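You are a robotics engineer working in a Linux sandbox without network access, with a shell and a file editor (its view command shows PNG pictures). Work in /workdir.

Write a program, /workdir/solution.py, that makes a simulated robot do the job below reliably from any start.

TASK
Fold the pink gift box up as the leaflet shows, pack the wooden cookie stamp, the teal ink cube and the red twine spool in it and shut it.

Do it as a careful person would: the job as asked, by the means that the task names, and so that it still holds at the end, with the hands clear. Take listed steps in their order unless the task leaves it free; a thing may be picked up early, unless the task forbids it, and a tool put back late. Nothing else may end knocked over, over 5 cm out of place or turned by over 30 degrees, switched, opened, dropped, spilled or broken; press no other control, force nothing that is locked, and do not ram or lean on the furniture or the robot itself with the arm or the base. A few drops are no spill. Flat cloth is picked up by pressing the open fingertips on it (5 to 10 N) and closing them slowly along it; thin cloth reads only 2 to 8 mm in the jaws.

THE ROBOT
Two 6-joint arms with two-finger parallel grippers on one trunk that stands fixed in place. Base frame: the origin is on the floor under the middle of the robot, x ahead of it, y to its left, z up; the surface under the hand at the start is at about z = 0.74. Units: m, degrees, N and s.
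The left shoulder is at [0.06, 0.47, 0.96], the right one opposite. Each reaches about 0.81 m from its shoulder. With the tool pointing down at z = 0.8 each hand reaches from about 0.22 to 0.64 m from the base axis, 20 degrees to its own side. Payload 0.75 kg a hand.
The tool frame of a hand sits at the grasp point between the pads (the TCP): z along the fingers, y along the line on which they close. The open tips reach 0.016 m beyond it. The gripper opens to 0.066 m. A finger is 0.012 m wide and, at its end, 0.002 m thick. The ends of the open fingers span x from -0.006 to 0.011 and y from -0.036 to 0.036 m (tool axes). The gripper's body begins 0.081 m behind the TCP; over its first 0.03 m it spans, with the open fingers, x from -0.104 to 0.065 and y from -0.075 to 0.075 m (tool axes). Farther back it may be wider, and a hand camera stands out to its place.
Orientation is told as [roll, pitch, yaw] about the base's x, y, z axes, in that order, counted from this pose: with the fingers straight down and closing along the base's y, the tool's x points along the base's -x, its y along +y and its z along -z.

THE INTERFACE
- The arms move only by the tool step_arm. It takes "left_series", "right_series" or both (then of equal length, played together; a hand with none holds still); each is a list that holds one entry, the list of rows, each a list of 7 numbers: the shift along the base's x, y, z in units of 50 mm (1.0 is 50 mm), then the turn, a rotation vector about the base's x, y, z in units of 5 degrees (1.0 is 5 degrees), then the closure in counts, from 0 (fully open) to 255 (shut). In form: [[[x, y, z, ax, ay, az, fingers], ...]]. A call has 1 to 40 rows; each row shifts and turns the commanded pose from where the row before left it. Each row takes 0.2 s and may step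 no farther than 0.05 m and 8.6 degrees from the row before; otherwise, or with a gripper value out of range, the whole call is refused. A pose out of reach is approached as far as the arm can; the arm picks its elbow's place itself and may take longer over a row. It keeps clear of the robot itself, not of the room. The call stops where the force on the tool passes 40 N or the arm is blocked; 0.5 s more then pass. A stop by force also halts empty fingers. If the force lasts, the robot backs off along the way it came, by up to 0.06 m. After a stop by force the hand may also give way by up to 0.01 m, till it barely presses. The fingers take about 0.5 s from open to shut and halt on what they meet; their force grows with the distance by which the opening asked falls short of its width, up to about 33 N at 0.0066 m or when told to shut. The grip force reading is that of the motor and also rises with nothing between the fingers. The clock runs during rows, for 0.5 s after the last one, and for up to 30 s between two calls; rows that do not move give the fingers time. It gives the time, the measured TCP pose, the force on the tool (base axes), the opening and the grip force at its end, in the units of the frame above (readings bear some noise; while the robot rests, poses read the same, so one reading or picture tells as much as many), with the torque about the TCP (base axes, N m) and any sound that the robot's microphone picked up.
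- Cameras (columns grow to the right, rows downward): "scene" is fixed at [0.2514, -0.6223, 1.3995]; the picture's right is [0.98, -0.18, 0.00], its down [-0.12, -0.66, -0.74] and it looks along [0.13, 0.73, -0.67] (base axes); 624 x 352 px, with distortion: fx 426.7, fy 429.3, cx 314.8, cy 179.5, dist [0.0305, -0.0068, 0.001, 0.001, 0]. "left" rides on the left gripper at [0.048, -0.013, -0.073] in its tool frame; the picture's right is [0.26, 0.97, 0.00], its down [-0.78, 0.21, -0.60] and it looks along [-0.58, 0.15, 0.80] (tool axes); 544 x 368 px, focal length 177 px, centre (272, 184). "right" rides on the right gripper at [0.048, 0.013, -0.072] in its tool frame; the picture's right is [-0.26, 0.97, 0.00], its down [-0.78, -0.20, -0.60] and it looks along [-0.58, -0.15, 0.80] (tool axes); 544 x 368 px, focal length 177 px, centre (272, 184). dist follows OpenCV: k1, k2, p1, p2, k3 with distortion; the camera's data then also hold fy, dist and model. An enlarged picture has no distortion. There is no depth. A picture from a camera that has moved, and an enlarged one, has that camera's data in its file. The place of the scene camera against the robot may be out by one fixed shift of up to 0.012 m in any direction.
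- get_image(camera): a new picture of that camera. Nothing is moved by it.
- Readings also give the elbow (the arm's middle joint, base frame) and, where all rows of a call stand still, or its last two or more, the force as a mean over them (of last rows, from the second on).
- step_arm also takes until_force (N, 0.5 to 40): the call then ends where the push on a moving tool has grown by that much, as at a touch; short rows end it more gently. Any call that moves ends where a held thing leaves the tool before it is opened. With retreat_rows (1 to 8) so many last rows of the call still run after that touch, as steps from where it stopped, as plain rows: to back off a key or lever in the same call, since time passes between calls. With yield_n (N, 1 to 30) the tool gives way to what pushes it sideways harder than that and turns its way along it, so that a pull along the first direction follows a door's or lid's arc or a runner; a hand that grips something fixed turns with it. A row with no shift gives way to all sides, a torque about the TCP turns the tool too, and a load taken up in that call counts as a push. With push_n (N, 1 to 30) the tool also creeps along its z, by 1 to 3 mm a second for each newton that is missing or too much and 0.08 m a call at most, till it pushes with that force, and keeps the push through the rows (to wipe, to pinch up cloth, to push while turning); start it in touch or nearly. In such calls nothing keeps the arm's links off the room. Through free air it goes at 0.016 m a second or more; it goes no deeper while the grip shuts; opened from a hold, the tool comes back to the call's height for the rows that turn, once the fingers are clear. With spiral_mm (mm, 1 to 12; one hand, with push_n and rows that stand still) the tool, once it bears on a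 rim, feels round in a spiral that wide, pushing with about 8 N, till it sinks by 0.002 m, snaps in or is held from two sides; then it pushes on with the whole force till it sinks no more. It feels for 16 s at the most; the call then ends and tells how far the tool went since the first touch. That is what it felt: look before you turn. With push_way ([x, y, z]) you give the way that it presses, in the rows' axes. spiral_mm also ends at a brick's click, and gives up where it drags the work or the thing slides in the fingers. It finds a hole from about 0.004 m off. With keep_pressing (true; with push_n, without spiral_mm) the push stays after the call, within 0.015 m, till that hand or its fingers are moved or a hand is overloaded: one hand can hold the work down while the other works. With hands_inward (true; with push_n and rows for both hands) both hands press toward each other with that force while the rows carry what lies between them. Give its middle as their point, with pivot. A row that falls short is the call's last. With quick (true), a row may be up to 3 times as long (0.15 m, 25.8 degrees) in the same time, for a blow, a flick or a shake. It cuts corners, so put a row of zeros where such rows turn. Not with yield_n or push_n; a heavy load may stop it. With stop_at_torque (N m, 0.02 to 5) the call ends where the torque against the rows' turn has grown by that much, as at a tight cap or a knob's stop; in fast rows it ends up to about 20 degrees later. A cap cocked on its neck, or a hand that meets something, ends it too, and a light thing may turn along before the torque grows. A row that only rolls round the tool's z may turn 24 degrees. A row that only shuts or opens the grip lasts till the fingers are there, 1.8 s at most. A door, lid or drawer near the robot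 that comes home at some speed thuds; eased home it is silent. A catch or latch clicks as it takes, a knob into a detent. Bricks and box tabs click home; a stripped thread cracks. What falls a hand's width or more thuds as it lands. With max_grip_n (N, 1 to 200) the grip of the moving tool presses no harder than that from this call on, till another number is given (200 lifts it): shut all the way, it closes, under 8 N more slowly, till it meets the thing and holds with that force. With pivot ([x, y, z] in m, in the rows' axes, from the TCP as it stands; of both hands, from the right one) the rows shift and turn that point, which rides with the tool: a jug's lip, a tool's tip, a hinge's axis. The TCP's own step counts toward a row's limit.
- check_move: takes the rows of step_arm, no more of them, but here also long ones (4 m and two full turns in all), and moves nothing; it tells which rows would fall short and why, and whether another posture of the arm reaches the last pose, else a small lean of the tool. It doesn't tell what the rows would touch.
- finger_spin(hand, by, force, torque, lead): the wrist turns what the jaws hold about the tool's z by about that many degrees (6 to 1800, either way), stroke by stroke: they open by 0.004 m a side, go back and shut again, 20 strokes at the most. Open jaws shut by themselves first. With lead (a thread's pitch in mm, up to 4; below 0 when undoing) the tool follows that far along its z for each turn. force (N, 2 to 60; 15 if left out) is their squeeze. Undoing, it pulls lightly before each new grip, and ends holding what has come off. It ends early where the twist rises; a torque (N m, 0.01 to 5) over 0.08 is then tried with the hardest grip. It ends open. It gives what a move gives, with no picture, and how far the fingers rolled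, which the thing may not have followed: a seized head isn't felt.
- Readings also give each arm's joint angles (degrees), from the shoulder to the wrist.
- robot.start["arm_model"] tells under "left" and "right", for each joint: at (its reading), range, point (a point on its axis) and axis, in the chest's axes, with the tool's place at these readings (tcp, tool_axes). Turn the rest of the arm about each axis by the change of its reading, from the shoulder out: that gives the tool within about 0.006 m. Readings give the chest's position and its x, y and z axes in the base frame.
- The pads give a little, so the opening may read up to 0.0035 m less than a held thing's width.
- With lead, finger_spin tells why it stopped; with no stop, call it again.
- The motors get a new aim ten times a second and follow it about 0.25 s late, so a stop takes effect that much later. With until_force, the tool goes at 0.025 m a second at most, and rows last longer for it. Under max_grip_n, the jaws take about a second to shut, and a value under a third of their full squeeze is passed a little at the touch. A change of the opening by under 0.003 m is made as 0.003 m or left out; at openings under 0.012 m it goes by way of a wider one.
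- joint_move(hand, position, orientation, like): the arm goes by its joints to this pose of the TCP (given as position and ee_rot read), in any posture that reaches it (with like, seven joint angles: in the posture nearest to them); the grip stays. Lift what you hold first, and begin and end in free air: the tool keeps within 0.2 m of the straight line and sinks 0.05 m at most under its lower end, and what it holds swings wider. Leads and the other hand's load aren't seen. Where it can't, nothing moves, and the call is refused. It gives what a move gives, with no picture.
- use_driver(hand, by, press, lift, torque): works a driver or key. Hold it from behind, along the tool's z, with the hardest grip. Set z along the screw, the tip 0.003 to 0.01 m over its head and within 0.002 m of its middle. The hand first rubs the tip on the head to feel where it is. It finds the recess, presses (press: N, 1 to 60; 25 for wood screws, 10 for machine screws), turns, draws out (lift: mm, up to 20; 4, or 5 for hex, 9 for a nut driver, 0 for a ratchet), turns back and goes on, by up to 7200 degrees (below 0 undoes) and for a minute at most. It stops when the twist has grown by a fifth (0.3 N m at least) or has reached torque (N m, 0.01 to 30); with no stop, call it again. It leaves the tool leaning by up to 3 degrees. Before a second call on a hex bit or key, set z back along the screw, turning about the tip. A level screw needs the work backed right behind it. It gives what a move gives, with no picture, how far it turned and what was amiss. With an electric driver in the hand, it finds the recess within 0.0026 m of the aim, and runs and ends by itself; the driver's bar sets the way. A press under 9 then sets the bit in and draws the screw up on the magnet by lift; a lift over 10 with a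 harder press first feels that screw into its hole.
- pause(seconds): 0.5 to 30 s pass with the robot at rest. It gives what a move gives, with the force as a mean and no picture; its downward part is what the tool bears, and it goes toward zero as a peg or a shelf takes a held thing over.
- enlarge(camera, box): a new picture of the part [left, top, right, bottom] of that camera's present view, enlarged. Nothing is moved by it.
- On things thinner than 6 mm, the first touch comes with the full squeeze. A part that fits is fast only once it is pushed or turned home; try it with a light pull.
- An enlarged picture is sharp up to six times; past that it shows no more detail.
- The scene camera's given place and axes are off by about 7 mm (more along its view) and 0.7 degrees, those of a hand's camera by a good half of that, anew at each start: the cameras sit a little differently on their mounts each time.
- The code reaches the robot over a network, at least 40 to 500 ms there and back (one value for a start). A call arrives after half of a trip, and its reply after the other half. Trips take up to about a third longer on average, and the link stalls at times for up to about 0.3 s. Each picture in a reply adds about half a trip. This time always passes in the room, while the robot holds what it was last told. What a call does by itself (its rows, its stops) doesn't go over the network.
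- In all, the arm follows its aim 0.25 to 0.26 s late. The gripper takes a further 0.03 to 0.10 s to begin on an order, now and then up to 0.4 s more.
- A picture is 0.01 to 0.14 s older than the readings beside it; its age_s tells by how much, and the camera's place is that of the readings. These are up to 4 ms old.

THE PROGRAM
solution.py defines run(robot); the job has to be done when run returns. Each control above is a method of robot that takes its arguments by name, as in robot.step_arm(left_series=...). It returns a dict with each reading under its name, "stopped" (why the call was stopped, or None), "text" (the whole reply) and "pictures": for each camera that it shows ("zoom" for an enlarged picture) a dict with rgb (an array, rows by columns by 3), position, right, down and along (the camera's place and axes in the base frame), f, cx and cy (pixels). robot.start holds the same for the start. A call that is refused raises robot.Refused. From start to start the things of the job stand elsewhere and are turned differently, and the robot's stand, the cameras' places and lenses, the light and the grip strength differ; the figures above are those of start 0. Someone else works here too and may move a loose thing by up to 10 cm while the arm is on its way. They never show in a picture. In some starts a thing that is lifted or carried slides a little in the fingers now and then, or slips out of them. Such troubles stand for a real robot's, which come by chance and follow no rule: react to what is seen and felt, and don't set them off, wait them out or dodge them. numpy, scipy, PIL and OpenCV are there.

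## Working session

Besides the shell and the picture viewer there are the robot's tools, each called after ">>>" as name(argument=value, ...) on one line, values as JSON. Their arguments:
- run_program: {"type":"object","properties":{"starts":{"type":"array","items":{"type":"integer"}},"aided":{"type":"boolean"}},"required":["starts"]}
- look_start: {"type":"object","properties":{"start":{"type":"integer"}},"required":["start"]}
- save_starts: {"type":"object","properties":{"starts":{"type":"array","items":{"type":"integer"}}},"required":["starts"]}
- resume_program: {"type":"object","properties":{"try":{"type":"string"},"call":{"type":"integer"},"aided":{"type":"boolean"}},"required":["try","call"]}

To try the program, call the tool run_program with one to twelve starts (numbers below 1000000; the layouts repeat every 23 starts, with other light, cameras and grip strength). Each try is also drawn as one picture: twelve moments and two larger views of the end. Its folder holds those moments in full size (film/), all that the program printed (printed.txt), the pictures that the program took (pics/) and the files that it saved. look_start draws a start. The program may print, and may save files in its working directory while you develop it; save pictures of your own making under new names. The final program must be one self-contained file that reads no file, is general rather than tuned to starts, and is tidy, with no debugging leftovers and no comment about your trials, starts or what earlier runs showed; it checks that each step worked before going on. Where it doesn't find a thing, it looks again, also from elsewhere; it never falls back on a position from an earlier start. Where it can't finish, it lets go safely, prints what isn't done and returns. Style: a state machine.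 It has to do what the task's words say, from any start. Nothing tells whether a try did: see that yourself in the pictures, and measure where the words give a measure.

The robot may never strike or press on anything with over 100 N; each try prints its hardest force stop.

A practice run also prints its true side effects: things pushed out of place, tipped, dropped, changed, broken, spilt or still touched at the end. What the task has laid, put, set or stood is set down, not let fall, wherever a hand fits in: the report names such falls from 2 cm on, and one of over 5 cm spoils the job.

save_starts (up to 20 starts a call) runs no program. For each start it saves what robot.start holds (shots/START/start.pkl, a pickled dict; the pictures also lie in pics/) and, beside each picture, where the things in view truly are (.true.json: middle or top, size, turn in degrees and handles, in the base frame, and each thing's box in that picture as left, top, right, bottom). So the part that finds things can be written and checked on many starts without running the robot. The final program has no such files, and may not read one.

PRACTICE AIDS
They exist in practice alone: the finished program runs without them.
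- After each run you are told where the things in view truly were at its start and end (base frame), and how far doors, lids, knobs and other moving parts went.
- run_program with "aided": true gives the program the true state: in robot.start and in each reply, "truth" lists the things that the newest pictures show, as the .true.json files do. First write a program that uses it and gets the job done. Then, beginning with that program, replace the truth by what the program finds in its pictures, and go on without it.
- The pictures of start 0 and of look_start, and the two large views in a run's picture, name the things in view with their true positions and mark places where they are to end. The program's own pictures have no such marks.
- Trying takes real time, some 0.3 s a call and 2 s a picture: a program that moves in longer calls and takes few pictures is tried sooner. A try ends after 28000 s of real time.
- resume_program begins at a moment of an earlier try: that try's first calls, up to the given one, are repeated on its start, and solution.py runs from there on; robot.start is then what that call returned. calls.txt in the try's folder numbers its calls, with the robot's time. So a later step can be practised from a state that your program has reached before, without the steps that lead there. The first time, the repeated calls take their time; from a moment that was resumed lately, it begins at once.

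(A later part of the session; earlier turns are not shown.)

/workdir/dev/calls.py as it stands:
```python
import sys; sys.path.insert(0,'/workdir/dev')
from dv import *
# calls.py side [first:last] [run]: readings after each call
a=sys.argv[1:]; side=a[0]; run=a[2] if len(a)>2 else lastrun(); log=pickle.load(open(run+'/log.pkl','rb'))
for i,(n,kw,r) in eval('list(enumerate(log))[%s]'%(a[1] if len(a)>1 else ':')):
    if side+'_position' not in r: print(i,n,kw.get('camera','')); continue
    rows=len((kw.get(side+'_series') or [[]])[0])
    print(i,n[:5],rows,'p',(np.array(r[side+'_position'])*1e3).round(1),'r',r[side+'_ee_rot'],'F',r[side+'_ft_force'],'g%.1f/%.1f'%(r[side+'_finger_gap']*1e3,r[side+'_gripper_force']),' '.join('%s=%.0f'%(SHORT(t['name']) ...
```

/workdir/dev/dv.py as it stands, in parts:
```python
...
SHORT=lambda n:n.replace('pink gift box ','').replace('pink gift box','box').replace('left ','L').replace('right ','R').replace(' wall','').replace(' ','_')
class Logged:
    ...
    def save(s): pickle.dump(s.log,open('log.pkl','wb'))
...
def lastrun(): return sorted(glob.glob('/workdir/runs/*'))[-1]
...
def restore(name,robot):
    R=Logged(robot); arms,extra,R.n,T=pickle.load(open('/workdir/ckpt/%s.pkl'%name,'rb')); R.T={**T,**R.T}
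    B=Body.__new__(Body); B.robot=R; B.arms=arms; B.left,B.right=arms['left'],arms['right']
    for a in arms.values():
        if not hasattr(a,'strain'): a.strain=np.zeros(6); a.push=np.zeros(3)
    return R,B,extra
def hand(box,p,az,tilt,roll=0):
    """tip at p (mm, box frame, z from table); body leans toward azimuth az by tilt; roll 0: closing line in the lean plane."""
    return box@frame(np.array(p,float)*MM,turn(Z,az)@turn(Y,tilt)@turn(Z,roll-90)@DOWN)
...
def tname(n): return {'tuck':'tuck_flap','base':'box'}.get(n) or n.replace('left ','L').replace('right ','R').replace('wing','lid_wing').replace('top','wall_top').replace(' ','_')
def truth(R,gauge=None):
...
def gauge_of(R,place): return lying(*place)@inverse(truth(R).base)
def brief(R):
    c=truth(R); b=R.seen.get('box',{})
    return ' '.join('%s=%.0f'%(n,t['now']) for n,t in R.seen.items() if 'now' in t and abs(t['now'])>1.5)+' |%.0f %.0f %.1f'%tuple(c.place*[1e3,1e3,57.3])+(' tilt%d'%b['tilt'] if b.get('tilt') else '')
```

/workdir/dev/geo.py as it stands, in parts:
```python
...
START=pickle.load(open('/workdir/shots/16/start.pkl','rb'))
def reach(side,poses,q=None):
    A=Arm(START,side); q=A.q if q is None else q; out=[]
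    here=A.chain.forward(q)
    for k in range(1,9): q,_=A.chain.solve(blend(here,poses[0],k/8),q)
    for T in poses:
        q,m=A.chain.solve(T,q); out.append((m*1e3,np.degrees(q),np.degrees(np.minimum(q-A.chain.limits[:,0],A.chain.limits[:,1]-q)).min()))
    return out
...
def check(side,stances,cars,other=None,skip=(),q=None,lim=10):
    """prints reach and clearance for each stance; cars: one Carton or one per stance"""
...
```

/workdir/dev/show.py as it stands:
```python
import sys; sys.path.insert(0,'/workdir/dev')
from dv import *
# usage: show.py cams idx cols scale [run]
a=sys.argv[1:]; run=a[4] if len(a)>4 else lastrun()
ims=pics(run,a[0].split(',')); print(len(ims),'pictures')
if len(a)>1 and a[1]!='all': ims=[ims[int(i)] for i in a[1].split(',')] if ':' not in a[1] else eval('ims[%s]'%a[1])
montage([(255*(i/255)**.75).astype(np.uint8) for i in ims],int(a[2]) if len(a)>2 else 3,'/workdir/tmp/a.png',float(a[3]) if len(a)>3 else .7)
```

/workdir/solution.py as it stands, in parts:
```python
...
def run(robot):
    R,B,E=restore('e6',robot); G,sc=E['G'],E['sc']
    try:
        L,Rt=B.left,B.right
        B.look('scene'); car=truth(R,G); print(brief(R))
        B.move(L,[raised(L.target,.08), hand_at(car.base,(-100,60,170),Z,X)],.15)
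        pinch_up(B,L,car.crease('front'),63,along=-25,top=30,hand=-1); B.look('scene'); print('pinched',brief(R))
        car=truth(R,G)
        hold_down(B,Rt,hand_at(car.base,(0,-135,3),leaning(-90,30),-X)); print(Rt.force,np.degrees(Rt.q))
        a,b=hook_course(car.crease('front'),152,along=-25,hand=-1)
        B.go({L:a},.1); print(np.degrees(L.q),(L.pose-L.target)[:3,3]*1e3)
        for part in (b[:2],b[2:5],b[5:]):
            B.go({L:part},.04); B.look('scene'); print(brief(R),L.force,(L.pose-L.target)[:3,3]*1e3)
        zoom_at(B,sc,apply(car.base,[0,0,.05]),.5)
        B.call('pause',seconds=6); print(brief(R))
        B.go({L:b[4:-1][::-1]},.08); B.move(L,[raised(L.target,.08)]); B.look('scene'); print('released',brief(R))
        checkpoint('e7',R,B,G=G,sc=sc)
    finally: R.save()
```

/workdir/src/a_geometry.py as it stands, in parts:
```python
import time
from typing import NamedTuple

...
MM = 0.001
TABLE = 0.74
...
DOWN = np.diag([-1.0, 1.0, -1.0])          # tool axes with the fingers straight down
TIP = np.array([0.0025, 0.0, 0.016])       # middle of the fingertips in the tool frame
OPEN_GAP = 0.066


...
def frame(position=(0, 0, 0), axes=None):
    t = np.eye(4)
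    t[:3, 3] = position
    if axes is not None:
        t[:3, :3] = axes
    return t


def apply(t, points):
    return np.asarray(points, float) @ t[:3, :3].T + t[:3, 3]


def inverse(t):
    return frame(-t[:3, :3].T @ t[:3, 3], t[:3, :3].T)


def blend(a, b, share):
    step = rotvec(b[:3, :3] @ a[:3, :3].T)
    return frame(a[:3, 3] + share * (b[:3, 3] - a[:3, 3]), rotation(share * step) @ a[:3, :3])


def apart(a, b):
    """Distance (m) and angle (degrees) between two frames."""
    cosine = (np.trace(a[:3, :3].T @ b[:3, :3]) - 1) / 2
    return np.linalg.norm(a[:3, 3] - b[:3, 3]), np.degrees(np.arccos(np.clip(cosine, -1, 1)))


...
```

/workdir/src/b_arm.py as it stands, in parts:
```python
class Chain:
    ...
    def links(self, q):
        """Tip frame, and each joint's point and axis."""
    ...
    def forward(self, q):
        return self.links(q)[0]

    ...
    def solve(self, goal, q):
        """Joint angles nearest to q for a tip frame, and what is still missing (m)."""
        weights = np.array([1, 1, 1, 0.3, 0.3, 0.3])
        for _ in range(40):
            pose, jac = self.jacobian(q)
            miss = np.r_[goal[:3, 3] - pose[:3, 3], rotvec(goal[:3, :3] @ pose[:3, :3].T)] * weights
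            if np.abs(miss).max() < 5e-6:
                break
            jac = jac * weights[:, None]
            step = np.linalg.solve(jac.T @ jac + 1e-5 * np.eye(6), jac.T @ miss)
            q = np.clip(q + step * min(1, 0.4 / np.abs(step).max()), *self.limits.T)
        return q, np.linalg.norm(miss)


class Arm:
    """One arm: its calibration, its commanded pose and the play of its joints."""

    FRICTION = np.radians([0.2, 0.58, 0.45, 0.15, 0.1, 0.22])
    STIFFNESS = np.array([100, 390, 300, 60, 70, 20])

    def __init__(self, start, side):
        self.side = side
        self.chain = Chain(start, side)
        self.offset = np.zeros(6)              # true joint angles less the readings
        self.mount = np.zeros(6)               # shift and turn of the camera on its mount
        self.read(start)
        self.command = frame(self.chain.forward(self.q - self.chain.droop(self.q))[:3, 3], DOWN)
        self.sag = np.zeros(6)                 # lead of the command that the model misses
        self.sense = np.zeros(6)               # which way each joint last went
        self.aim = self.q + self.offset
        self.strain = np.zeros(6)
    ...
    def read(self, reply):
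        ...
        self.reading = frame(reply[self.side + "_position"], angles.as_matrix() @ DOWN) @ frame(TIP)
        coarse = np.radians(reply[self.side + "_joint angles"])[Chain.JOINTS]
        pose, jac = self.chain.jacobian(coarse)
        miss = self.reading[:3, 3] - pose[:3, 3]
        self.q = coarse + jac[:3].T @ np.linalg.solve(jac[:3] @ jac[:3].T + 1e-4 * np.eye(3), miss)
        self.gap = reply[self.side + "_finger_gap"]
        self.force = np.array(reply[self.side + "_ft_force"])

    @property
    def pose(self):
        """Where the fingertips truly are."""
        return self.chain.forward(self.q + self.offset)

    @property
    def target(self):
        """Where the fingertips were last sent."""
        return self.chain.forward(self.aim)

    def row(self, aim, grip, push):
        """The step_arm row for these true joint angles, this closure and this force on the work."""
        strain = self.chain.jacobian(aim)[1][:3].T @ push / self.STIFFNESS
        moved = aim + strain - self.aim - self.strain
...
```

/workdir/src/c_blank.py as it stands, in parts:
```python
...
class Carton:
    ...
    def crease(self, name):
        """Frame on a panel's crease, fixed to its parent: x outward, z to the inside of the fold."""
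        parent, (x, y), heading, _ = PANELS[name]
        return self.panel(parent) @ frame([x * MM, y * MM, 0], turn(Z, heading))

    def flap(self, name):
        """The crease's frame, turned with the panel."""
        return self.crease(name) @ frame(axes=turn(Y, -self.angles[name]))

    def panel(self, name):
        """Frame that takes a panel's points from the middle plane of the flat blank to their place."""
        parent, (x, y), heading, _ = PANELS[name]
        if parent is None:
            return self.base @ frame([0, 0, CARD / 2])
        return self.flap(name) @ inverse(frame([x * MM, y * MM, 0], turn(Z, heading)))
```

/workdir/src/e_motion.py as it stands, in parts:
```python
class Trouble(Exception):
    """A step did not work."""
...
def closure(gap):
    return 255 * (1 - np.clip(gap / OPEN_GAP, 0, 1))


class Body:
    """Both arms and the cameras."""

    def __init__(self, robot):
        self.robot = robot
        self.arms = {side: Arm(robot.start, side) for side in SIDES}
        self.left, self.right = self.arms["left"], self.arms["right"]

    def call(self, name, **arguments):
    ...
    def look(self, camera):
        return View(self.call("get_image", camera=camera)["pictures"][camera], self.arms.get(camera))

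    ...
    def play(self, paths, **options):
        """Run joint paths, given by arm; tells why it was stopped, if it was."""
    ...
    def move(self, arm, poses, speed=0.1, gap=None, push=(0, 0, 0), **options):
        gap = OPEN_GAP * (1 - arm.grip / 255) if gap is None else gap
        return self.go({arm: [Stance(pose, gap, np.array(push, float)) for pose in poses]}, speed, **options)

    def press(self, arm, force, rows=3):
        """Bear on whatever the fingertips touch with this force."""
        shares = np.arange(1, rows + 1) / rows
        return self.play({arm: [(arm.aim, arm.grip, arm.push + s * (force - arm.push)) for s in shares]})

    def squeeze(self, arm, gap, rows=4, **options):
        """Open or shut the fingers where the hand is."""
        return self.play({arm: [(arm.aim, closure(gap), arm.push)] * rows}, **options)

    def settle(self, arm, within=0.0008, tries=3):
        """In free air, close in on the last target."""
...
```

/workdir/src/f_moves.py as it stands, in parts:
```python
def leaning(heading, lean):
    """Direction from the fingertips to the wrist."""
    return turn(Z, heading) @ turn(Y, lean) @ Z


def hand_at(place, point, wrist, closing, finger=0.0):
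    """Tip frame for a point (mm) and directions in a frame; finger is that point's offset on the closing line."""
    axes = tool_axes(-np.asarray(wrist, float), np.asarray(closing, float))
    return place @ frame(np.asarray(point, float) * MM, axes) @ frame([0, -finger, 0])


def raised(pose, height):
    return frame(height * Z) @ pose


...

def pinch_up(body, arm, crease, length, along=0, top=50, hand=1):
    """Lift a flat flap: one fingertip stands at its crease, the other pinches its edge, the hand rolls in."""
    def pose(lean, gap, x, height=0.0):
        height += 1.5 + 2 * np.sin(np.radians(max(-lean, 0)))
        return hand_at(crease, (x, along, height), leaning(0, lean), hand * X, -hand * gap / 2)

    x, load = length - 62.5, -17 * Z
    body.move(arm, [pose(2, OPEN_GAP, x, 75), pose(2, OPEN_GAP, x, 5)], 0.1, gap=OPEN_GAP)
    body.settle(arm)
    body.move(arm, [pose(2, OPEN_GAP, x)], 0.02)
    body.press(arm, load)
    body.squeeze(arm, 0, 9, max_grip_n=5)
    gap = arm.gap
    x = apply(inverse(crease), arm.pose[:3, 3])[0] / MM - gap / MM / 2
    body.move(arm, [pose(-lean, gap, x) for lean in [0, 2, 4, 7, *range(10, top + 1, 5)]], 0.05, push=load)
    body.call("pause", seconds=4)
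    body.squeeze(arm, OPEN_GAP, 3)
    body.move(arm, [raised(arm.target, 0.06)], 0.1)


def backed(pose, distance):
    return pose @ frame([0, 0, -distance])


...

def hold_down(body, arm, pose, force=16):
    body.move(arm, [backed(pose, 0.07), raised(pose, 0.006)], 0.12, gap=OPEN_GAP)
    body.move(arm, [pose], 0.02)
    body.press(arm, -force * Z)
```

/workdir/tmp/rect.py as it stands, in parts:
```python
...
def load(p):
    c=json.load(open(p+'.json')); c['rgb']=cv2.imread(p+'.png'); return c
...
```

```bash
cd /workdir; python3 - <<'E'
s=open('/workdir/src/b_arm.py').read()
s=s.replace('''        return q, np.linalg.norm(miss)

''','''        return q, np.linalg.norm(miss)

    def posture(self, goal):
        """The joint angles for a tip frame with the forearm rolled least, or None."""
        wrist = apply(goal, [0, 0, -0.22]) - self.points[0]
        at_rest = self.points[4] - self.points[0]
        swing = (np.arctan2(wrist[1], wrist[0]) - np.arctan2(at_rest[1], at_rest[0])) * self.axes[0][2]
        q, _ = self.solve(self.tip, self.rest.copy())
        q[0] += swing
        found = []
        for roll, pitch, spin in product((0, -1.3, 1.3), (1.0,), (0, -2, 2)):
            angles, miss = self.solve(goal, np.r_[q[:3], roll, pitch, spin])
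            if miss < 5e-4:
                found.append(angles)
                if abs(angles[3]) < 1.6:
                    break
        return min(found, key=lambda angles: abs(angles[3]), default=None)

''')
s=s.replace('''        q, _ = self.solve(self.tip, self.rest.copy())
        q[0] += swing
''','''        q = self.rest + swing * np.eye(6)[0]
''').replace("for roll, pitch, spin in product((0, -1.3, 1.3), (1.0,), (0, -2, 2)):","for roll, spin in product((0, -1.3, 1.3), (0, -2, 2)):").replace("np.r_[q[:3], roll, pitch, spin]","np.r_[q[:3], roll, 1, spin]")
open('/workdir/src/b_arm.py','w').write(s)
s=open('/workdir/src/a_geometry.py').read()
s=s.replace('from typing','from itertools import product\nfrom typing'); open('/workdir/src/a_geometry.py','w').write(s)
s=open('/workdir/src/e_motion.py').read()
s=s.replace('''class Body:''','''def hand_balls(gap):
    """Balls (centre in the tip frame, radius) that fill a hand."""
    fingers = [(0, s * (gap / MM / 2 + r / 2), -d, r) for s in (1, -1) for d, r in ((4, 5), (18, 11), (40, 20), (70, 27))]
    rail = [(-2, y, -114, 29) for y in (-52, -20, 20, 52)]
    rest = [(-80, 0, -122, 33), (42, 0, -108, 26), (0, 0, -155, 40), (0, 0, -200, 40)]
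    return np.array(fingers + rail + rest) * MM


def arm_balls(arm, q, gap):
    pose, joints, _ = arm.chain.links(q)
    balls = hand_balls(gap)
    forearm = joints[4] + np.linspace(0, 0.8, 5)[:, None] * (joints[2] - joints[4])
    return np.vstack([apply(pose, balls[:, :3]), forearm]), np.r_[balls[:, 3], [0.035] * 5]


def room_left(centres, carton):
    """Distance of points from the table, the robot's stand and the box."""
    room = np.minimum(centres[..., 2] - TABLE, np.maximum(centres[..., 0] - STAND[0], centres[..., 2] - STAND[1]))
    for name in PANELS if carton else ():
        corners = np.array(PANELS[name][3]) * MM
        local = apply(inverse(carton.panel(name)), centres)
        local[..., :2] -= np.clip(local[..., :2], corners.min(0), corners.max(0))
        room = np.minimum(room, np.linalg.norm(local, axis=-1))
    return room


class Body:''')
s=s.replace('''    def press(self''','''    def other(self, arm):
        return self.left if arm is self.right else self.right

    def route(self, arm, pose, gap, carton):
        """Joint angles, one set a row, of a way through free air to a pose."""
        goal = arm.chain.posture(pose)
        if goal is None:
            raise Trouble(f"the {arm.side} hand does not reach {np.round(pose[:3, 3], 3)}")
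        others, other_radii = arm_balls(self.other(arm), self.other(arm).aim, OPEN_GAP)
        rest = arm.chain.posture(arm.rest_pose)

        def lifted(q, height):
            here = arm.chain.forward(q)
            return arm.chain.solve(frame(height * Z) @ here @ frame([0, 0, -height / 3]), q)[0]

        def rows(corners):
            path = [corners[0]]
            for a, b in zip(corners, corners[1:]):
                frames = [arm.chain.forward(a + s * (b - a)) for s in np.linspace(0, 1, 7)]
                distance, angle = 6 * np.max([apart(*pair) for pair in zip(frames, frames[1:])], 0)
                count = int(np.ceil(max(distance / 0.035, angle / 7, np.degrees(np.abs(b - a).max()) / 10, 1)))
                path += [a + (b - a) * (k + 1) / count for k in range(count)]
            return path

        def clearance(path):
            centres, radii = map(np.array, zip(*[arm_balls(arm, q, gap) for q in path]))
            between = np.linalg.norm(centres[:, :, None] - others, axis=-1) - other_radii - 0.01
            room = (np.minimum(room_left(centres, carton), between.min(-1)) - radii).min(1)
            return room.min() - min(0.015, room[0], room[-1])

        ways = [[]] + [[lifted(arm.aim, a), lifted(goal, b)] for a, b in sorted(product((0, 0.06, 0.14), repeat=2), key=sum)[1:]]
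        ways += [[lifted(arm.aim, h), rest, lifted(goal, h)] for h in (0, 0.06, 0.14)]
        best = (-1, None)
        for way in ways:
            path = rows([arm.aim, *way, goal])
            best = max(best, (clearance(path), path), key=lambda pair: pair[0])
            if best[0] > -0.002:
                break
        return best[1][1:]

    def travel(self, arm, pose, gap, carton):
        path = self.route(arm, pose, max(gap, arm.gap), carton)
        stopped = self.play({arm: [(q, closure(gap), np.zeros(3)) for q in path]})
        if stopped:
            raise Trouble(f"the {arm.side} hand was stopped on its way")

    def press(self''')
open('/workdir/src/e_motion.py','w').write(s)
s=open('/workdir/src/a_geometry.py').read()
s=s.replace("OPEN_GAP = 0.066","OPEN_GAP = 0.066\nSTAND = (0.15, 0.83)                       # front edge and top of the plate that the arms stand on"); open('/workdir/src/a_geometry.py','w').write(s)
s=open('/workdir/src/b_arm.py').read()
s=s.replace('''    @property
    def pose(self):''','''    @property
    def rest_pose(self):
        return frame([0.3, 0.4 if self.side == "left" else -0.3, 0.98], DOWN)

    @property
    def pose(self):''')
open('/workdir/src/b_arm.py','w').write(s)
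s=open('/workdir/src/f_moves.py').read()
s=s.replace("def pinch_up(body, arm, crease, length","def pinch_up(body, arm, carton, crease, length").replace("    body.move(arm, [pose(2, OPEN_GAP, x, 75), pose(2, OPEN_GAP, x, 5)], 0.1, gap=OPEN_GAP)","    body.travel(arm, pose(2, OPEN_GAP, x, 50), OPEN_GAP, carton)\n    body.move(arm, [pose(2, OPEN_GAP, x, 5)], 0.1)")
s=s.replace("def hold_down(body, arm, pose, force=16):\n    body.move(arm, [backed(pose, 0.07), raised(pose, 0.006)], 0.12, gap=OPEN_GAP)","def hold_down(body, arm, carton, pose, force=16):\n    body.travel(arm, raised(pose, 0.04), OPEN_GAP, carton)\n    body.move(arm, [raised(pose, 0.006)], 0.1)")
open('/workdir/src/f_moves.py','w').write(s)
s=open('/workdir/dev/geo.py').read()
s=s.replace('''    A=Arm(START,side); q=A.q if q is None else q; out=[]
    here=A.chain.forward(q)
    for k in range(1,9): q,_=A.chain.solve(blend(here,poses[0],k/8),q)
    for T in poses:
''','''    A=Arm(START,side); out=[]
    if q is None: q=A.chain.posture(poses[0])
    if q is None: q=A.q
    for T in poses:
        here=A.chain.forward(q)
        for k in range(1,4): q,_=A.chain.solve(blend(here,T,k/4),q)
''')
open('/workdir/dev/geo.py','w').write(s)
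E
sed -i "/B.move(L,\[raised(L.target,.08), hand_at/d; s/pinch_up(B,L,car.crease/pinch_up(B,L,car,car.crease/; s/hold_down(B,Rt,hand_at/hold_down(B,Rt,car,hand_at/" solution.py
cat > dev/dry.py <<'E'
"""Dry run of solution.py against a kinematic stand-in (perfect tracking, no physics), to catch crashes and reach errors."""
import sys,pickle,copy,time; sys.path.insert(0,'/workdir/dev')
import dv,os
from dv import *
os.chdir('/workdir/tmp')
class Fake:
    class Refused(Exception): pass
    start=pickle.load(open('/workdir/shots/16/start.pkl','rb'))
    def __getattr__(s,name):
        def f(**kw):
            for k in('left_series','right_series'):
                if k in kw:
                    r=np.array(kw[k][0]); assert len(r)<=40
                    a,b=np.linalg.norm(r[:,:3],axis=1).max(),np.linalg.norm(r[:,3:6],axis=1).max()*5
                    if a>1 or b>8.6: print('!! ROW TOO LONG',a,b)
                    s.rows+=len(r)
            c=kw.get('camera','scene')
            return {'stopped':None,'pictures':{c:s.start['pictures'][c],'zoom':s.start['pictures'][c]}}
        return f
    rows=0
_call=Body.call
def call(self,name,**kw):
    r=_call(self,name,**kw)
    for a in self.arms.values():
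        a.q=a.aim-a.offset; a.gap=min(.066,max(.003,.066*(1-a.grip/255))) if not (kw.get('max_grip_n',99)<10 or getattr(a,'soft',0) and a.grip==255) else .062
        if 'max_grip_n' in kw: a.soft=kw['max_grip_n']<10
    return r
Body.call=call
dv.checkpoint=lambda *a,**k:None
import runpy; t=time.time(); F=Fake(); runpy.run_path('/workdir/solution.py')['run'](F); print('dry ok %.1fs rows %d'%(time.time()-t,F.rows))
E
python3 dev/dry.py
```

```text
 |363 216 -14.0
pinched  |363 216 -14.0
[ 0.6  1.1 -2.1] [ 63.17  50.76  74.68  12.63  24.86 -24.74]
[ 48.82  16.73 137.92 -21.68  17.85 -39.  ] [-0.  0.  0.]
 |363 216 -14.0 [-1.2 -1.1 -5.5] [0. 0. 0.]
 |363 216 -14.0 [-1.2 -1.1 -5.5] [0. 0. 0.]
 |363 216 -14.0 [-1.2 -1.1 -5.5] [0. 0. 0.]
 |363 216 -14.0
released  |363 216 -14.0
dry ok 0.2s rows 128
```

>>> resume_program(try="020_start16", call=92, aided=true)

```text
start 16: the program ran to its end; ended at 221 s after 30 calls; force stops 0; side effects: gift box right side is still touched; picture: runs/023_start16/film.png
truly, at the start (base frame, m): pink gift box middle [0.382, 0.183, 0.741], turned -91.0 degrees; wooden cookie stamp middle [0.462, -0.18, 0.753], turned 105.0 degrees; pink gift box inside top [0.386, 0.183, 0.743], turned -91.0 degrees; teal ink cube middle [0.389, -0.199, 0.753], turned 105.0 degrees; red twine spool middle [0.317, -0.219, 0.753], turned 105.0 degrees; pink gift box front wall middle [0.292, 0.184, 0.741], turned to 0.0 degrees (shut 90.0, open 0.0); narrow kit tray middle [0.389, -0.199, 0.745], turned 105.0 degrees; pink gift box right front ear middle [0.292, 0.068, 0.741], turned to -0.0 degrees (shut 90.0, open 0.0); pink gift box right outer wall middle [0.381, 0.058, 0.741], turned to -0.0 degrees (shut 90.0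, open 0.0); pink gift box right wall top middle [0.38, 0.023, 0.741], turned to 0.0 degrees (shut 90.0, open 0.0); pink gift box back wall middle [0.473, 0.182, 0.741], turned to -0.0 degrees (shut 90.0, open 0.0); pink gift box left front ear middle [0.294, 0.3, 0.741], turned to -0.0 degrees (shut 90.0, open 0.0); pink gift box right inner wall middle [0.38, -0.011, 0.741], turned to 0.0 degrees (shut 90.0, open 0.0); pink gift box right back ear middle [0.47, 0.066, 0.741], turned to 0.0 degrees (shut 90.0, open 0.0); pink gift box left outer wall middle [0.383, 0.308, 0.741], turned to -0.0 degrees (shut 90.0, open 0.0); pink gift box left wall top middle [0.384, 0.343, 0.741], turned to 0.0 degrees (shut 90.0, open 0.0)
truly, at the end (base frame, m): pink gift box middle [0.413, 0.188, 0.741], turned -122.0 degrees; wooden cookie stamp middle [0.462, -0.18, 0.753], turned 105.0 degrees; pink gift box inside top [0.416, 0.186, 0.743], turned -122.0 degrees; teal ink cube middle [0.389, -0.199, 0.753], turned 105.0 degrees; red twine spool middle [0.317, -0.219, 0.753], turned 105.0 degrees; pink gift box right outer wall middle [0.346, 0.082, 0.741], turned to -0.0 degrees (shut 90.0, open 0.0); pink gift box right wall top middle [0.328, 0.053, 0.741], turned to 0.3 degrees (shut 90.0, open 0.0); pink gift box right inner wall middle [0.309, 0.024, 0.742], turned to -0.0 degrees (shut 90.0, open 0.0); pink gift box right back ear middle [0.408, 0.054, 0.77], turned to -1.2 degrees (shut 90.0, open 0.0); pink gift box right front ear middle [0.279, 0.135, 0.757], turned to 0.7 degrees (shut 90.0, open 0.0); pink gift box front wall middle [0.34, 0.234, 0.757], turned to 30.1 degrees (shut 90.0, open 0.0); pink gift box right lid wing middle [0.435, 0.05, 0.858],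 turned to 0.0 degrees (shut 90.0, open 0.0); pink gift box back wall middle [0.47, 0.152, 0.772], turned to 73.8 degrees (shut 90.0, open 0.0); pink gift box left front ear middle [0.403, 0.332, 0.757], turned to 1.1 degrees (shut 90.0, open 0.0); pink gift box lid middle [0.491, 0.139, 0.857], turned to 0.5 degrees (shut 90.0, open 0.0); pink gift box left outer wall middle [0.479, 0.294, 0.742], turned to 0.8 degrees (shut 90.0, open 0.0)
truly, parts that move: pink gift box front wall turns from 90 (shut) to 0 (open) degrees: 0 at the start, 0 to 56.4 on the way, 30.1 at the end; pink gift box right front ear turns from 90 (shut) to 0 (open) degrees: -0 at the start, -0 to 0.8 on the way, 0.7 at the end; pink gift box right outer wall turns from 90 (shut) to 0 (open) degrees: -0 at the start, -0 to 2.2 on the way, -0 at the end; pink gift box right wall top turns from 90 (shut) to 0 (open) degrees: 0 at the start, -0.2 to 0.3 on the way, 0.3 at the end; pink gift box back wall turns from 90 (shut) to 0 (open) degrees: -0 at the start, -0 to 78.4 on the way, 73.8 at the end; pink gift box left front ear turns from 90 (shut) to 0 (open) degrees: -0 at the start, -0 to 1.2 on the way, 1.1 at the end; pink gift box right inner wall turns from 90 (shut) to 0 (open) degrees: 0 at the start, -0.1 to 0 on the way, -0 at the end; pink gift box right back ear turns from 90 (shut) to 0 (open) degrees: 0 at the start, -1.2 to 0 on the way, -1.2 at the end
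Llid_wing=14 back=78 |363 217 -14.0
pinched front=6 back=74 Llid_wing=14 |365 214 -15.1
[ 0.4  1.4 13.8] [ 63.12  50.25  75.39  12.8   23.78 -24.2 ]
[ 48.06  16.91 137.53 -20.91  18.34 -40.8 ] [-0.28  2.87 -0.19]
front=16 back=74 |369 213 -16.5 tilt1 [-6.   3.5 -6.2] [-6.32  3.79 -3.51]
Router=2 front=39 back=74 |391 202 -23.4 tilt2 [-9.6  9.9  0.9] [-5.65  8.36 -5.19]
front=53 back=74 |408 192 -30.0 [-9.   6.5  4.4] [-6.    2.08 -2.44]
front=56 back=74 |413 188 -32.2
released front=30 back=74 |413 188 -32.2
CKPT e7 023_start16 122
```

```bash
cd /workdir; python3 dev/calls.py left 1:; python3 dev/show.py scene,zoom 2,3,4,5 2 1
```

```text
1 get_image scene
2 step_ 37 p [280.5 261.2 806.2] r [3.2, 2.1, -107.5] F [1.0, -0.9, 2.5] g65.8/0.1 back=78 Llid_wing=14 
3 step_ 3 p [279.3 259.5 760.4] r [2.7, 1.6, -108.0] F [1.0, -1.6, 2.6] g65.8/0.1 back=78 
4 step_ 2 p [278.7 259.1 761.1] r [3.0, 1.1, -107.5] F [3.4, -4.9, -5.0] g65.8/0.0 back=78 
5 step_ 2 p [279.8 259.4 763. ] r [2.9, 1.5, -108.3] F [-0.5, 0.5, -4.6] g65.8/0.1 back=78 
6 step_ 2 p [278.6 259.4 762.7] r [2.8, 1.3, -107.4] F [2.9, -4.3, -3.5] g65.8/0.1 back=78 
7 step_ 2 p [277.1 261.7 757.1] r [2.4, 1.6, -107.4] F [-0.7, -0.2, 4.7] g65.8/0.5 back=78 
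8 step_ 3 p [277.3 261.4 756.9] r [2.6, 1.5, -107.4] F [-0.9, 0.9, 14.4] g65.8/0.1 back=78 
9 step_ 9 p [278.8 261.  757.1] r [2.6, 1.7, -107.4] F [-0.5, 1.4, 13.5] g59.5/6.6 back=78 
10 step_ 9 p [295.1 263.1 766.6] r [-28.4, 2.1, -107.3] F [-2.3, 2.5, 5.7] g45.5/0.1 front=7 back=78 Llid_wing=14 
11 pause 0 p [294.5 263.6 764.5] r [-28.7, 2.1, -107.4] F [-0.8, -0.4, 1.2] g0.0/25.7 front=7 back=78 Llid_wing=14 
12 step_ 3 p [288.6 264.9 770.9] r [-30.5, 2.1, -107.5] F [-3.3, 1.4, 17.1] g63.0/0.1 front=3 back=76 Llid_wing=14 
13 step_ 3 p [293.2 264.1 830.7] r [-29.3, 2.6, -106.9] F [-0.7, -0.1, -4.7] g65.8/0.1 front=6 back=74 Llid_wing=14 
14 get_image scene
15 step_ 0 p [294.2 263.7 832.3] r [-29.0, 2.5, -106.9] F [-0.7, -0.4, -4.3] g65.8/0.1 front=6 back=74 
16 step_ 0 p [294.4 263.6 832.5] r [-29.0, 2.5, -106.9] F [0.5, 0.1, -4.7] g65.8/0.1 front=6 back=74 
17 step_ 0 p [294.5 263.6 832.6] r [-28.9, 2.5, -106.9] F [0.2, -1.1, -4.4] g65.8/0.1 front=6 back=74 
18 step_ 0 p [294.7 263.5 832.8] r [-28.9, 2.4, -106.8] F [1.3, -1.3, -3.5] g65.8/0.1 front=6 back=74 
19 step_ 11 p [278.8 259.9 762.7] r [10.4, 1.4, -108.2] F [2.1, -2.3, 3.3] g65.8/0.1 front=6 back=74 
20 step_ 4 p [290.9 256.6 773.4] r [9.4, 2.0, -109.0] F [-6.0, 3.5, -6.2] g66.0/0.0 front=16 back=74 
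21 get_image scene
22 step_ 8 p [329.2 251.8 798.7] r [9.5, 2.6, -108.3] F [-9.6, 9.9, 0.9] g66.0/0.7 Router=2 front=38 back=74 
23 get_image scene
24 step_ 6 p [355.2 237.9 779.2] r [9.8, 2.2, -108.4] F [-9.0, 6.5, 4.4] g46.7/2.1 front=52 back=74 
25 get_image scene
26 enlarge scene
27 pause 0 p [357.8 237.5 779.5] r [10.1, 2.1, -108.2] F [-6.9, 4.5, 1.7] g29.7/1.9 front=56 back=74 
28 step_ 6 p [335.3 243.6 804.3] r [10.8, 1.7, -108.4] F [6.8, -4.6, -4.0] g65.8/0.1 front=30 back=74 
29 step_ 4 p [335.8 245.5 885.8] r [11.1, 2.3, -108.0] F [0.2, 0.4, -5.1] g65.8/0.0 front=30 back=74 
30 get_image scene
7 pictures
```

View /workdir/tmp/a.png

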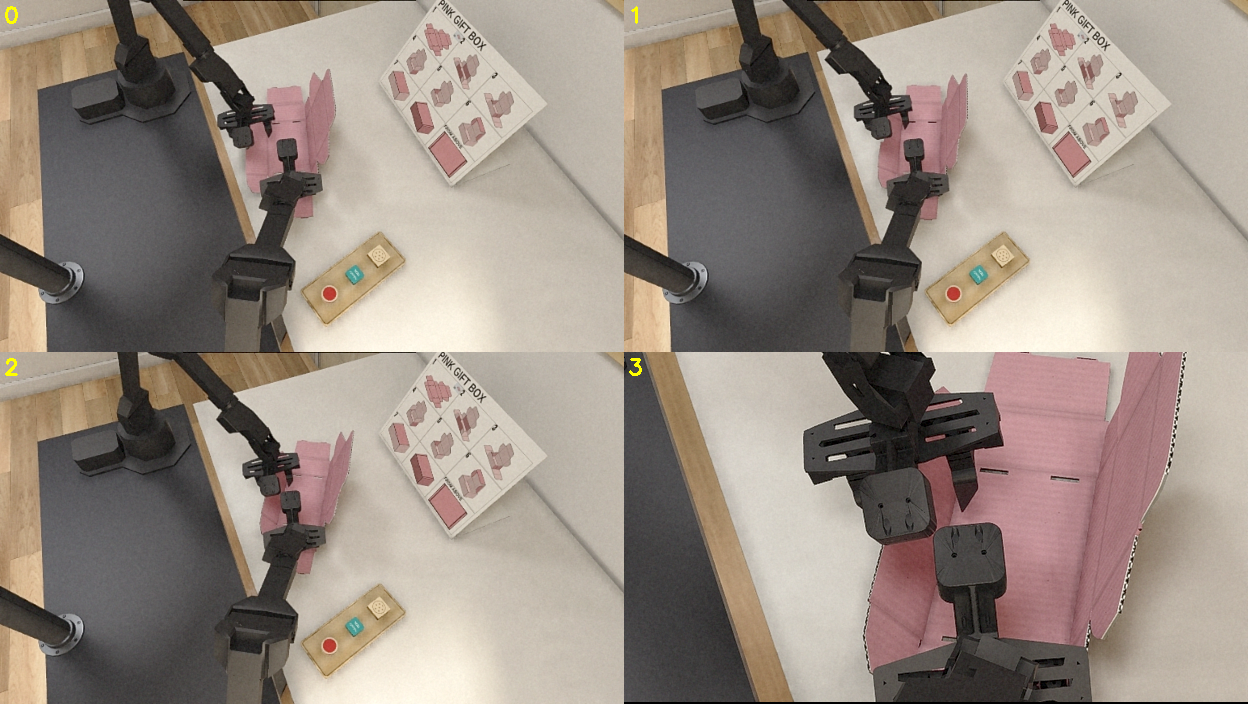

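```bash
cd /workdir; cat > dev/contact.py <<'E'
"""contact.py ckpt side flap radius [run]: the flap's edge and crease in the tip frame at each picture."""
import sys; sys.path.insert(0,'/workdir/dev')
from dv import *
a=sys.argv[1:]; arms,E,_,T=pickle.load(open('/workdir/ckpt/%s.pkl'%a[0],'rb')); A=arms[a[1]]; G=E['G']
log=pickle.load(open((a[4] if len(a)>4 else lastrun())+'/log.pkl','rb'))
class R: pass
R.T=dict(T)
for i,(n,kw,r) in enumerate(log):
    R.seen={SHORT(t['name']):t for t in r.get('truth',[])}; R.T.update(R.seen)
    if a[1]+'_position' in r: A.read(r)
    if n in('get_image',):
        c=truth(R,G); I=inverse(c.crease(a[2])); P=I@A.pose; y=P[1,3]
        e=apply(inverse(A.pose)@c.flap(a[2]),[float(a[3])*MM,y,0])*1e3
        print(i,'ang %.0f'%c.angles[a[2]],'edge in tip frame',e,'gap/2 %.1f'%(A.gap*500),'tips in crease',apply(P,[[0,A.gap/2,0],[0,-A.gap/2,0]]).ravel()*1e3,'F',I[:3,:3]@A.force)
E
python3 dev/contact.py e6 left front 63; python3 dev/calls.py right 17:30
```

```text
1 ang 0 edge in tip frame [-153.44  151.74   10.39] gap/2 29.9 tips in crease [ -65.45 -176.83  148.74 -123.4  -191.18  148.31] F [ 0.85  1.55 -4.7 ]
14 ang 6 edge in tip frame [ 0.59 10.   76.3 ] gap/2 32.9 tips in crease [  4.44 -27.34  61.21  61.29 -26.08  94.33] F [ 0.65  0.28 -4.7 ]
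21 ang 16 edge in tip frame [  0.71 -32.88  -5.56] gap/2 33.0 tips in crease [ -5.26 -25.46  21.12  59.99 -24.19  11.31] F [ 6.75 -1.63 -6.2 ]
23 ang 39 edge in tip frame [  4.7  -31.28  -2.55] gap/2 33.0 tips in crease [-14.78 -30.34  46.4   49.77 -20.73  36.54] F [12.75 -5.25  0.9 ]
25 ang 53 edge in tip frame [  7.53 -22.17 -32.13] gap/2 23.3 tips in crease [-12.38 -24.36  25.7   32.15 -12.27  18.47] F [11.05 -1.09  4.4 ]
30 ang 30 edge in tip frame [  5.32 -33.02  92.47] gap/2 32.9 tips in crease [  6.06 -18.9  134.    68.05   0.06 122.73] F [ 0.04 -0.44 -5.1 ]
17 step_ 2 p [323.1  86.6 761.2] r [-2.5, -31.4, 77.5] F [-5.4, -9.8, 5.4] g66.0/0.0 front=6 back=74 
18 step_ 3 p [322.3  86.8 761. ] r [-2.4, -31.4, 77.6] F [0.4, 1.4, 13.8] g65.8/0.0 front=6 back=74 
19 step_ 0 p [322.3  86.6 761. ] r [-2.4, -31.3, 77.6] F [-0.3, 1.6, 14.6] g65.8/0.1 front=6 back=74 
20 step_ 0 p [323.1  85.4 761. ] r [-2.3, -31.1, 77.5] F [0.6, 0.7, 15.3] g66.0/0.1 front=16 back=74 
21 get_image scene
22 step_ 0 p [329.4  82.4 761. ] r [-2.4, -31.0, 77.1] F [1.5, -1.6, 15.3] g65.8/0.1 Router=2 front=38 back=74 
23 get_image scene
24 step_ 0 p [331.2  81.3 761.1] r [-2.5, -31.0, 77.0] F [3.7, 0.5, 15.9] g65.5/0.2 front=52 back=74 
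25 get_image scene
26 enlarge scene
27 pause 0 p [331.6  81.  761. ] r [-2.5, -31.0, 76.9] F [2.6, -0.2, 16.6] g65.5/0.0 front=56 back=74 
28 step_ 0 p [331.5  81.1 761.1] r [-2.5, -31.0, 76.9] F [3.3, -0.3, 17.3] g65.5/0.1 front=30 back=74 
29 step_ 0 p [331.5  81.1 761.1] r [-2.5, -31.0, 76.9] F [2.7, -0.5, 17.0] g65.5/0.1 front=30 back=74 
```

```bash
cd /workdir
cat > solution.py <<'E'
import sys; sys.path.insert(0,'/workdir/dev')
from dv import *
def pinch(B,arm,car,name,length,along,hand,load,grip,lean0=2,inside=0,top=40,G=None):
    R=B.robot; crease=car.crease(name)
    def pose(lean, gap, x, height=0.0):
        height += 1.5 + 2 * np.sin(np.radians(max(-lean, 0)))
        return hand_at(crease, (x, along, height), leaning(0, lean), hand * X, -hand * gap / 2)
    x=length-62.5-inside; F=-load*Z
    B.travel(arm,pose(lean0,OPEN_GAP,x,40),OPEN_GAP,car); B.move(arm,[pose(lean0,OPEN_GAP,x,5)]); B.settle(arm)
    B.move(arm,[pose(lean0,OPEN_GAP,x)],.02); B.press(arm,F)
    def log():
        P=inverse(crease)@arm.pose; t=apply(P,[[0,-hand*arm.gap/2,0],[0,hand*arm.gap/2,0]])*1e3
        f=crease[:3,:3].T@arm.force
        return '[g%.1f/%.0f in %.1f,%.1f out z%.1f F%.0f,%.0f a%.0f]'%(arm.gap*1e3,R.log[-1][2][arm.side+'_gripper_force'],t[0,0],t[0,2],t[1,2],f[0],f[2],R.T.get(tname(name),{}).get('now',-9))
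    out=[log()]
    B.squeeze(arm,0,6,max_grip_n=grip); out.append(log())
    gap=arm.gap; x=apply(inverse(crease),arm.pose[:3,3])[0]/MM-gap/MM/2
    for part in ([0,2,4,7],[10,15,20],[25,30,35,40]):
        B.move(arm,[pose(-l,gap,x) for l in part],.05,push=F); out.append(log())
        if arm.gap<.045: break
    else:
        B.call('pause',seconds=3); out.append(log())
    B.squeeze(arm,OPEN_GAP,3); B.move(arm,[raised(arm.target,.06)]); B.look('scene')
    print(name,load,grip,' '.join(out),brief(R))
def run(robot):
    R,B,E=restore('cal16',robot); G=gauge_of(R,E['place']); sc=E['sc']
    try:
        L=B.left; B.look('scene')
        for args in [('front',53,0,-1,17,4,2,-2),('left inner',61,0,1,25,4),('left back ear',55,0,1,25,7,2,-3),('left front ear',55,0,1,17,3,2,-3),('right front ear',55,0,-1,25,4,2,-3),('right back ear',55,0,-1,25,3,2,-3)]:
            try: pinch(B,L,truth(R,G),*args)
            except Trouble as e: print(args[0],e)
    finally: R.save()
E
python3 dev/dry.py | cut -c1-100
```

```text
Traceback (most recent call last):
  File "/workdir/dev/dry.py", line 30, in <module>
    import runpy; t=time.time(); F=Fake(); runpy.run_path('/workdir/solution.py')['run'](F); print('dry ok %.1fs rows %d'%(time.time()-t,F.rows))
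                                           ~~~~~~~~~~~~~~~~~~~~~~~~~~~~~~~~~~~~~~~~~~~~~^^^
  File "/workdir/solution.py", line 30, in run
    try: pinch(B,L,truth(R,G),*args)
         ~~~~~^^^^^^^^^^^^^^^^^^^^^^
  File "/workdir/solution.py", line 15, in pinch
    out=[log()]
         ~~~^^
  File "/workdir/solution.py", line 14, in log
    return '[g%.1f/%.0f in %.1f,%.1f out z%.1f F%.0f,%.0f a%.0f]'%(arm.gap*1e3,R.log[-1][2][arm.side+'_gripper_force'],t[0,0],t[0,2],t[1,2],f[0],f[2],R.T.get(tname(name),{}).get('now',-9))
                                                                               ~~~~~~~~~~~~^^^^^^^^^^^^^^^^^^^^^^^^^^^
KeyError: 'left_gripper_force'
```

```bash
cd /workdir; sed -i "s/return {'stopped':None,/return {'left_gripper_force':0,'right_gripper_force':0,'text':'','stopped':None,/" dev/dry.py; python3 dev/dry.py | cut -c1-100
```

```text
front 17 4 [g66.0/0 in -7.5,1.5 out z-0.8 F-8,1 a0] [g62.0/0 in -5.5,1.4 out z-0.7 F-8,1 a0] [g62.0/
left inner 25 4 [g66.0/0 in -1.5,1.5 out z-0.8 F-3,1 a0] [g62.0/0 in 0.5,1.4 out z-0.7 F-3,1 a0] [g6
left back ear 25 7 [g66.0/0 in -4.5,1.5 out z-0.8 F-3,1 a0] [g62.0/0 in -2.5,1.4 out z-0.7 F-3,1 a0]
left front ear 17 3 [g66.0/0 in -4.5,1.5 out z-0.8 F-3,1 a-0] [g62.0/0 in -2.5,1.4 out z-0.7 F-3,1 a
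right front ear 25 4 [g66.0/0 in -4.5,1.5 out z-0.8 F3,1 a-0] [g62.0/0 in -2.5,1.4 out z-0.7 F3,1 a-
right back ear 25 3 [g66.0/0 in -4.5,1.5 out z-0.8 F3,1 a0] [g62.0/0 in -2.5,1.4 out z-0.7 F3,1 a0] 
dry ok 0.5s rows 244
```

>>> resume_program(try="012_start16", call=43, aided=true)

```text
start 16: the program ran to its end; ended at 221 s after 84 calls; force stops 0; side effects: none; picture: runs/024_start16/film.png
truly, at the start (base frame, m): pink gift box middle [0.382, 0.183, 0.741], turned -91.0 degrees; wooden cookie stamp middle [0.462, -0.18, 0.753], turned 105.0 degrees; pink gift box inside top [0.386, 0.183, 0.743], turned -91.0 degrees; teal ink cube middle [0.389, -0.199, 0.753], turned 105.0 degrees; red twine spool middle [0.317, -0.219, 0.753], turned 105.0 degrees; pink gift box front wall middle [0.292, 0.184, 0.741], turned to 0.0 degrees (shut 90.0, open 0.0); narrow kit tray middle [0.389, -0.199, 0.745], turned 105.0 degrees; pink gift box right front ear middle [0.292, 0.068, 0.741], turned to -0.0 degrees (shut 90.0, open 0.0); pink gift box right outer wall middle [0.381, 0.058, 0.741], turned to -0.0 degrees (shut 90.0, open 0.0); pink gift box right wall top middle [0.38, 0.023, 0.741], turned to 0.0 degrees (shut 90.0, open 0.0); pink gift box back wall middle [0.473, 0.182, 0.741], turned to -0.0 degrees (shut 90.0, open 0.0); pink gift box left front ear middle [0.294, 0.3, 0.741], turned to -0.0 degrees (shut 90.0, open 0.0); pink gift box right inner wall middle [0.38, -0.011, 0.741], turned to 0.0 degrees (shut 90.0, open 0.0); pink gift box right back ear middle [0.47, 0.066, 0.741], turned to 0.0 degrees (shut 90.0, open 0.0); pink gift box left outer wall middle [0.383, 0.308, 0.741], turned to -0.0 degrees (shut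 90.0, open 0.0); pink gift box left wall top middle [0.384, 0.343, 0.741], turned to 0.0 degrees (shut 90.0, open 0.0)
truly, at the end (base frame, m): pink gift box middle [0.383, 0.193, 0.742], turned -93.0 degrees; wooden cookie stamp middle [0.462, -0.18, 0.753], turned 105.0 degrees; pink gift box inside top [0.387, 0.192, 0.743], turned -93.0 degrees; teal ink cube middle [0.389, -0.199, 0.753], turned 105.0 degrees; red twine spool middle [0.317, -0.219, 0.753], turned 105.0 degrees; pink gift box right back ear middle [0.466, 0.073, 0.749], turned to 15.5 degrees (shut 90.0, open 0.0); pink gift box right lid wing middle [0.557, 0.078, 0.742], turned to 0.1 degrees (shut 90.0, open 0.0); pink gift box right outer wall middle [0.376, 0.068, 0.742], turned to 0.0 degrees (shut 90.0, open 0.0); pink gift box back wall middle [0.473, 0.188, 0.742], turned to -0.0 degrees (shut 90.0, open 0.0); pink gift box right wall top middle [0.374, 0.033, 0.742], turned to -0.0 degrees (shut 90.0, open 0.0); pink gift box lid middle [0.562, 0.184, 0.742], turned to 0.0 degrees (shut 90.0, open 0.0); pink gift box right inner wall middle [0.373, -0.001, 0.742], turned to -0.0 degrees (shut 90.0, open 0.0); pink gift box right front ear middle [0.288, 0.081, 0.746], turned to 10.1 degrees (shut 90.0, open 0.0); pink gift box tuck flap middle [0.647, 0.179, 0.741], turned to 0.0 degrees (shut 90.0, open 0.0); pink gift box left back ear middle [0.477, 0.302, 0.751], turned to 21.0 degrees (shut 90.0, open 0.0); pink gift box front wall middle [0.292, 0.197, 0.742], turned to 0.0 degrees (shut 90.0, open 0.0)
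truly, parts that move: pink gift box front wall turns from 90 (shut) to 0 (open) degrees: 0 at the start, 0 to 0.6 on the way, 0 at the end; pink gift box right front ear turns from 90 (shut) to 0 (open) degrees: -0 at the start, -0 to 24.2 on the way, 10.1 at the end; pink gift box right outer wall turns from 90 (shut) to 0 (open) degrees: -0 at the start, -0 to 0.1 on the way, 0 at the end; pink gift box right wall top turns from 90 (shut) to 0 (open) degrees: 0 at the start, 0 to 0 on the way, -0 at the end; pink gift box back wall turns from 90 (shut) to 0 (open) degrees: -0 at the start, -0 to 0.1 on the way, -0 at the end; pink gift box left front ear turns from 90 (shut) to 0 (open) degrees: -0 at the start, -0 to 42.1 on the way, 19.4 at the end; pink gift box right inner wall turns from 90 (shut) to 0 (open) degrees: 0 at the start, 0 to 0 on the way, -0 at the end; pink gift box right back ear turns from 90 (shut) to 0 (open) degrees: 0 at the start, 0 to 23.4 on the way, 15.5 at the end
front 17 4 [g66.0/0 in -6.5,0.8 out z-1.7 F1,14 a0] [g63.0/4 in -5.5,0.7 out z-1.7 F-1,14 a0] [g47.5/1 in -1.6,0.9 out z6.3 F1,8 a1] [g21.3/0 in 15.4,1.9 out z9.2 F6,3 a1]  |386 181 -0.4
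left inner 25 4 [g66.0/0 in -1.8,1.9 out z-0.7 F-2,17 a0] [g61.5/3 in -0.6,1.7 out z-0.8 F-3,16 a0] [g61.0/4 in -0.3,1.7 out z8.8 F3,18 a9] [g60.7/3 in -0.7,2.1 out z22.3 F3,20 a20] [g60.0/2 in -0.8,2.4 out z39.9 F5,22 a40] [g60.0/1 in -0.7,2.3 out z39.9 F5,22 a40] Linner=18 |385 181 -0.2
left back ear 25 7 [g66.0/0 in -5.0,1.6 out z-0.9 F-2,19 a0] [g58.5/10 in -3.1,1.3 out z-1.0 F-2,18 a0] [g58.3/8 in -3.3,1.4 out z8.0 F4,20 a10] [g57.5/6 in -3.4,1.8 out z20.8 F5,21 a24] [g55.5/5 in -2.7,2.2 out z37.1 F8,23 a44] [g55.5/5 in -2.7,2.2 out z37.1 F8,22 a44] Lback_ear=21 Linner=18 |385 180 -0.3
left front ear 17 3 [g65.5/0 in -4.1,0.9 out z-1.5 F1,18 a0] [g57.5/4 in -2.8,0.9 out z-1.5 F-1,17 a0] [g57.0/2 in -2.7,0.9 out z7.7 F7,21 a10] [g54.0/5 in -0.9,1.3 out z19.7 F8,16 a22] [g53.0/3 in -1.1,1.8 out z35.4 F9,18 a42] [g53.0/2 in -1.2,1.8 out z35.6 F9,17 a42] Lfront_ear=19 Linner=18 Lback_ear=21 |387 177 0.0
right front ear 25 4 [g66.0/0 in -5.0,-0.1 out z-2.6 F6,18 a0] [g60.5/4 in -5.0,-0.1 out z-2.9 F-2,20 a0] [g60.0/3 in -5.1,0.2 out z6.9 F9,8 a10] [g59.2/3 in -6.7,0.5 out z19.9 F7,9 a24] [g36.7/0 in -4.6,0.6 out z23.2 F-3,17 a10] Rfront_ear=10 Lfront_ear=19 |387 179 -1.2
right back ear 25 3 [g66.0/0 in -6.1,0.2 out z-2.3 F8,18 a0] [g61.2/4 in -5.8,0.2 out z-2.5 F1,20 a0] [g61.0/3 in -7.2,0.9 out z7.9 F9,10 a10] [g57.8/5 in -6.5,1.0 out z19.9 F9,10 a23] [g39.3/0 in -4.7,1.7 out z25.9 F3,10 a16] Rback_ear=16 Rfront_ear=10 Lback_ear=21 |382 193 -2.9
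```

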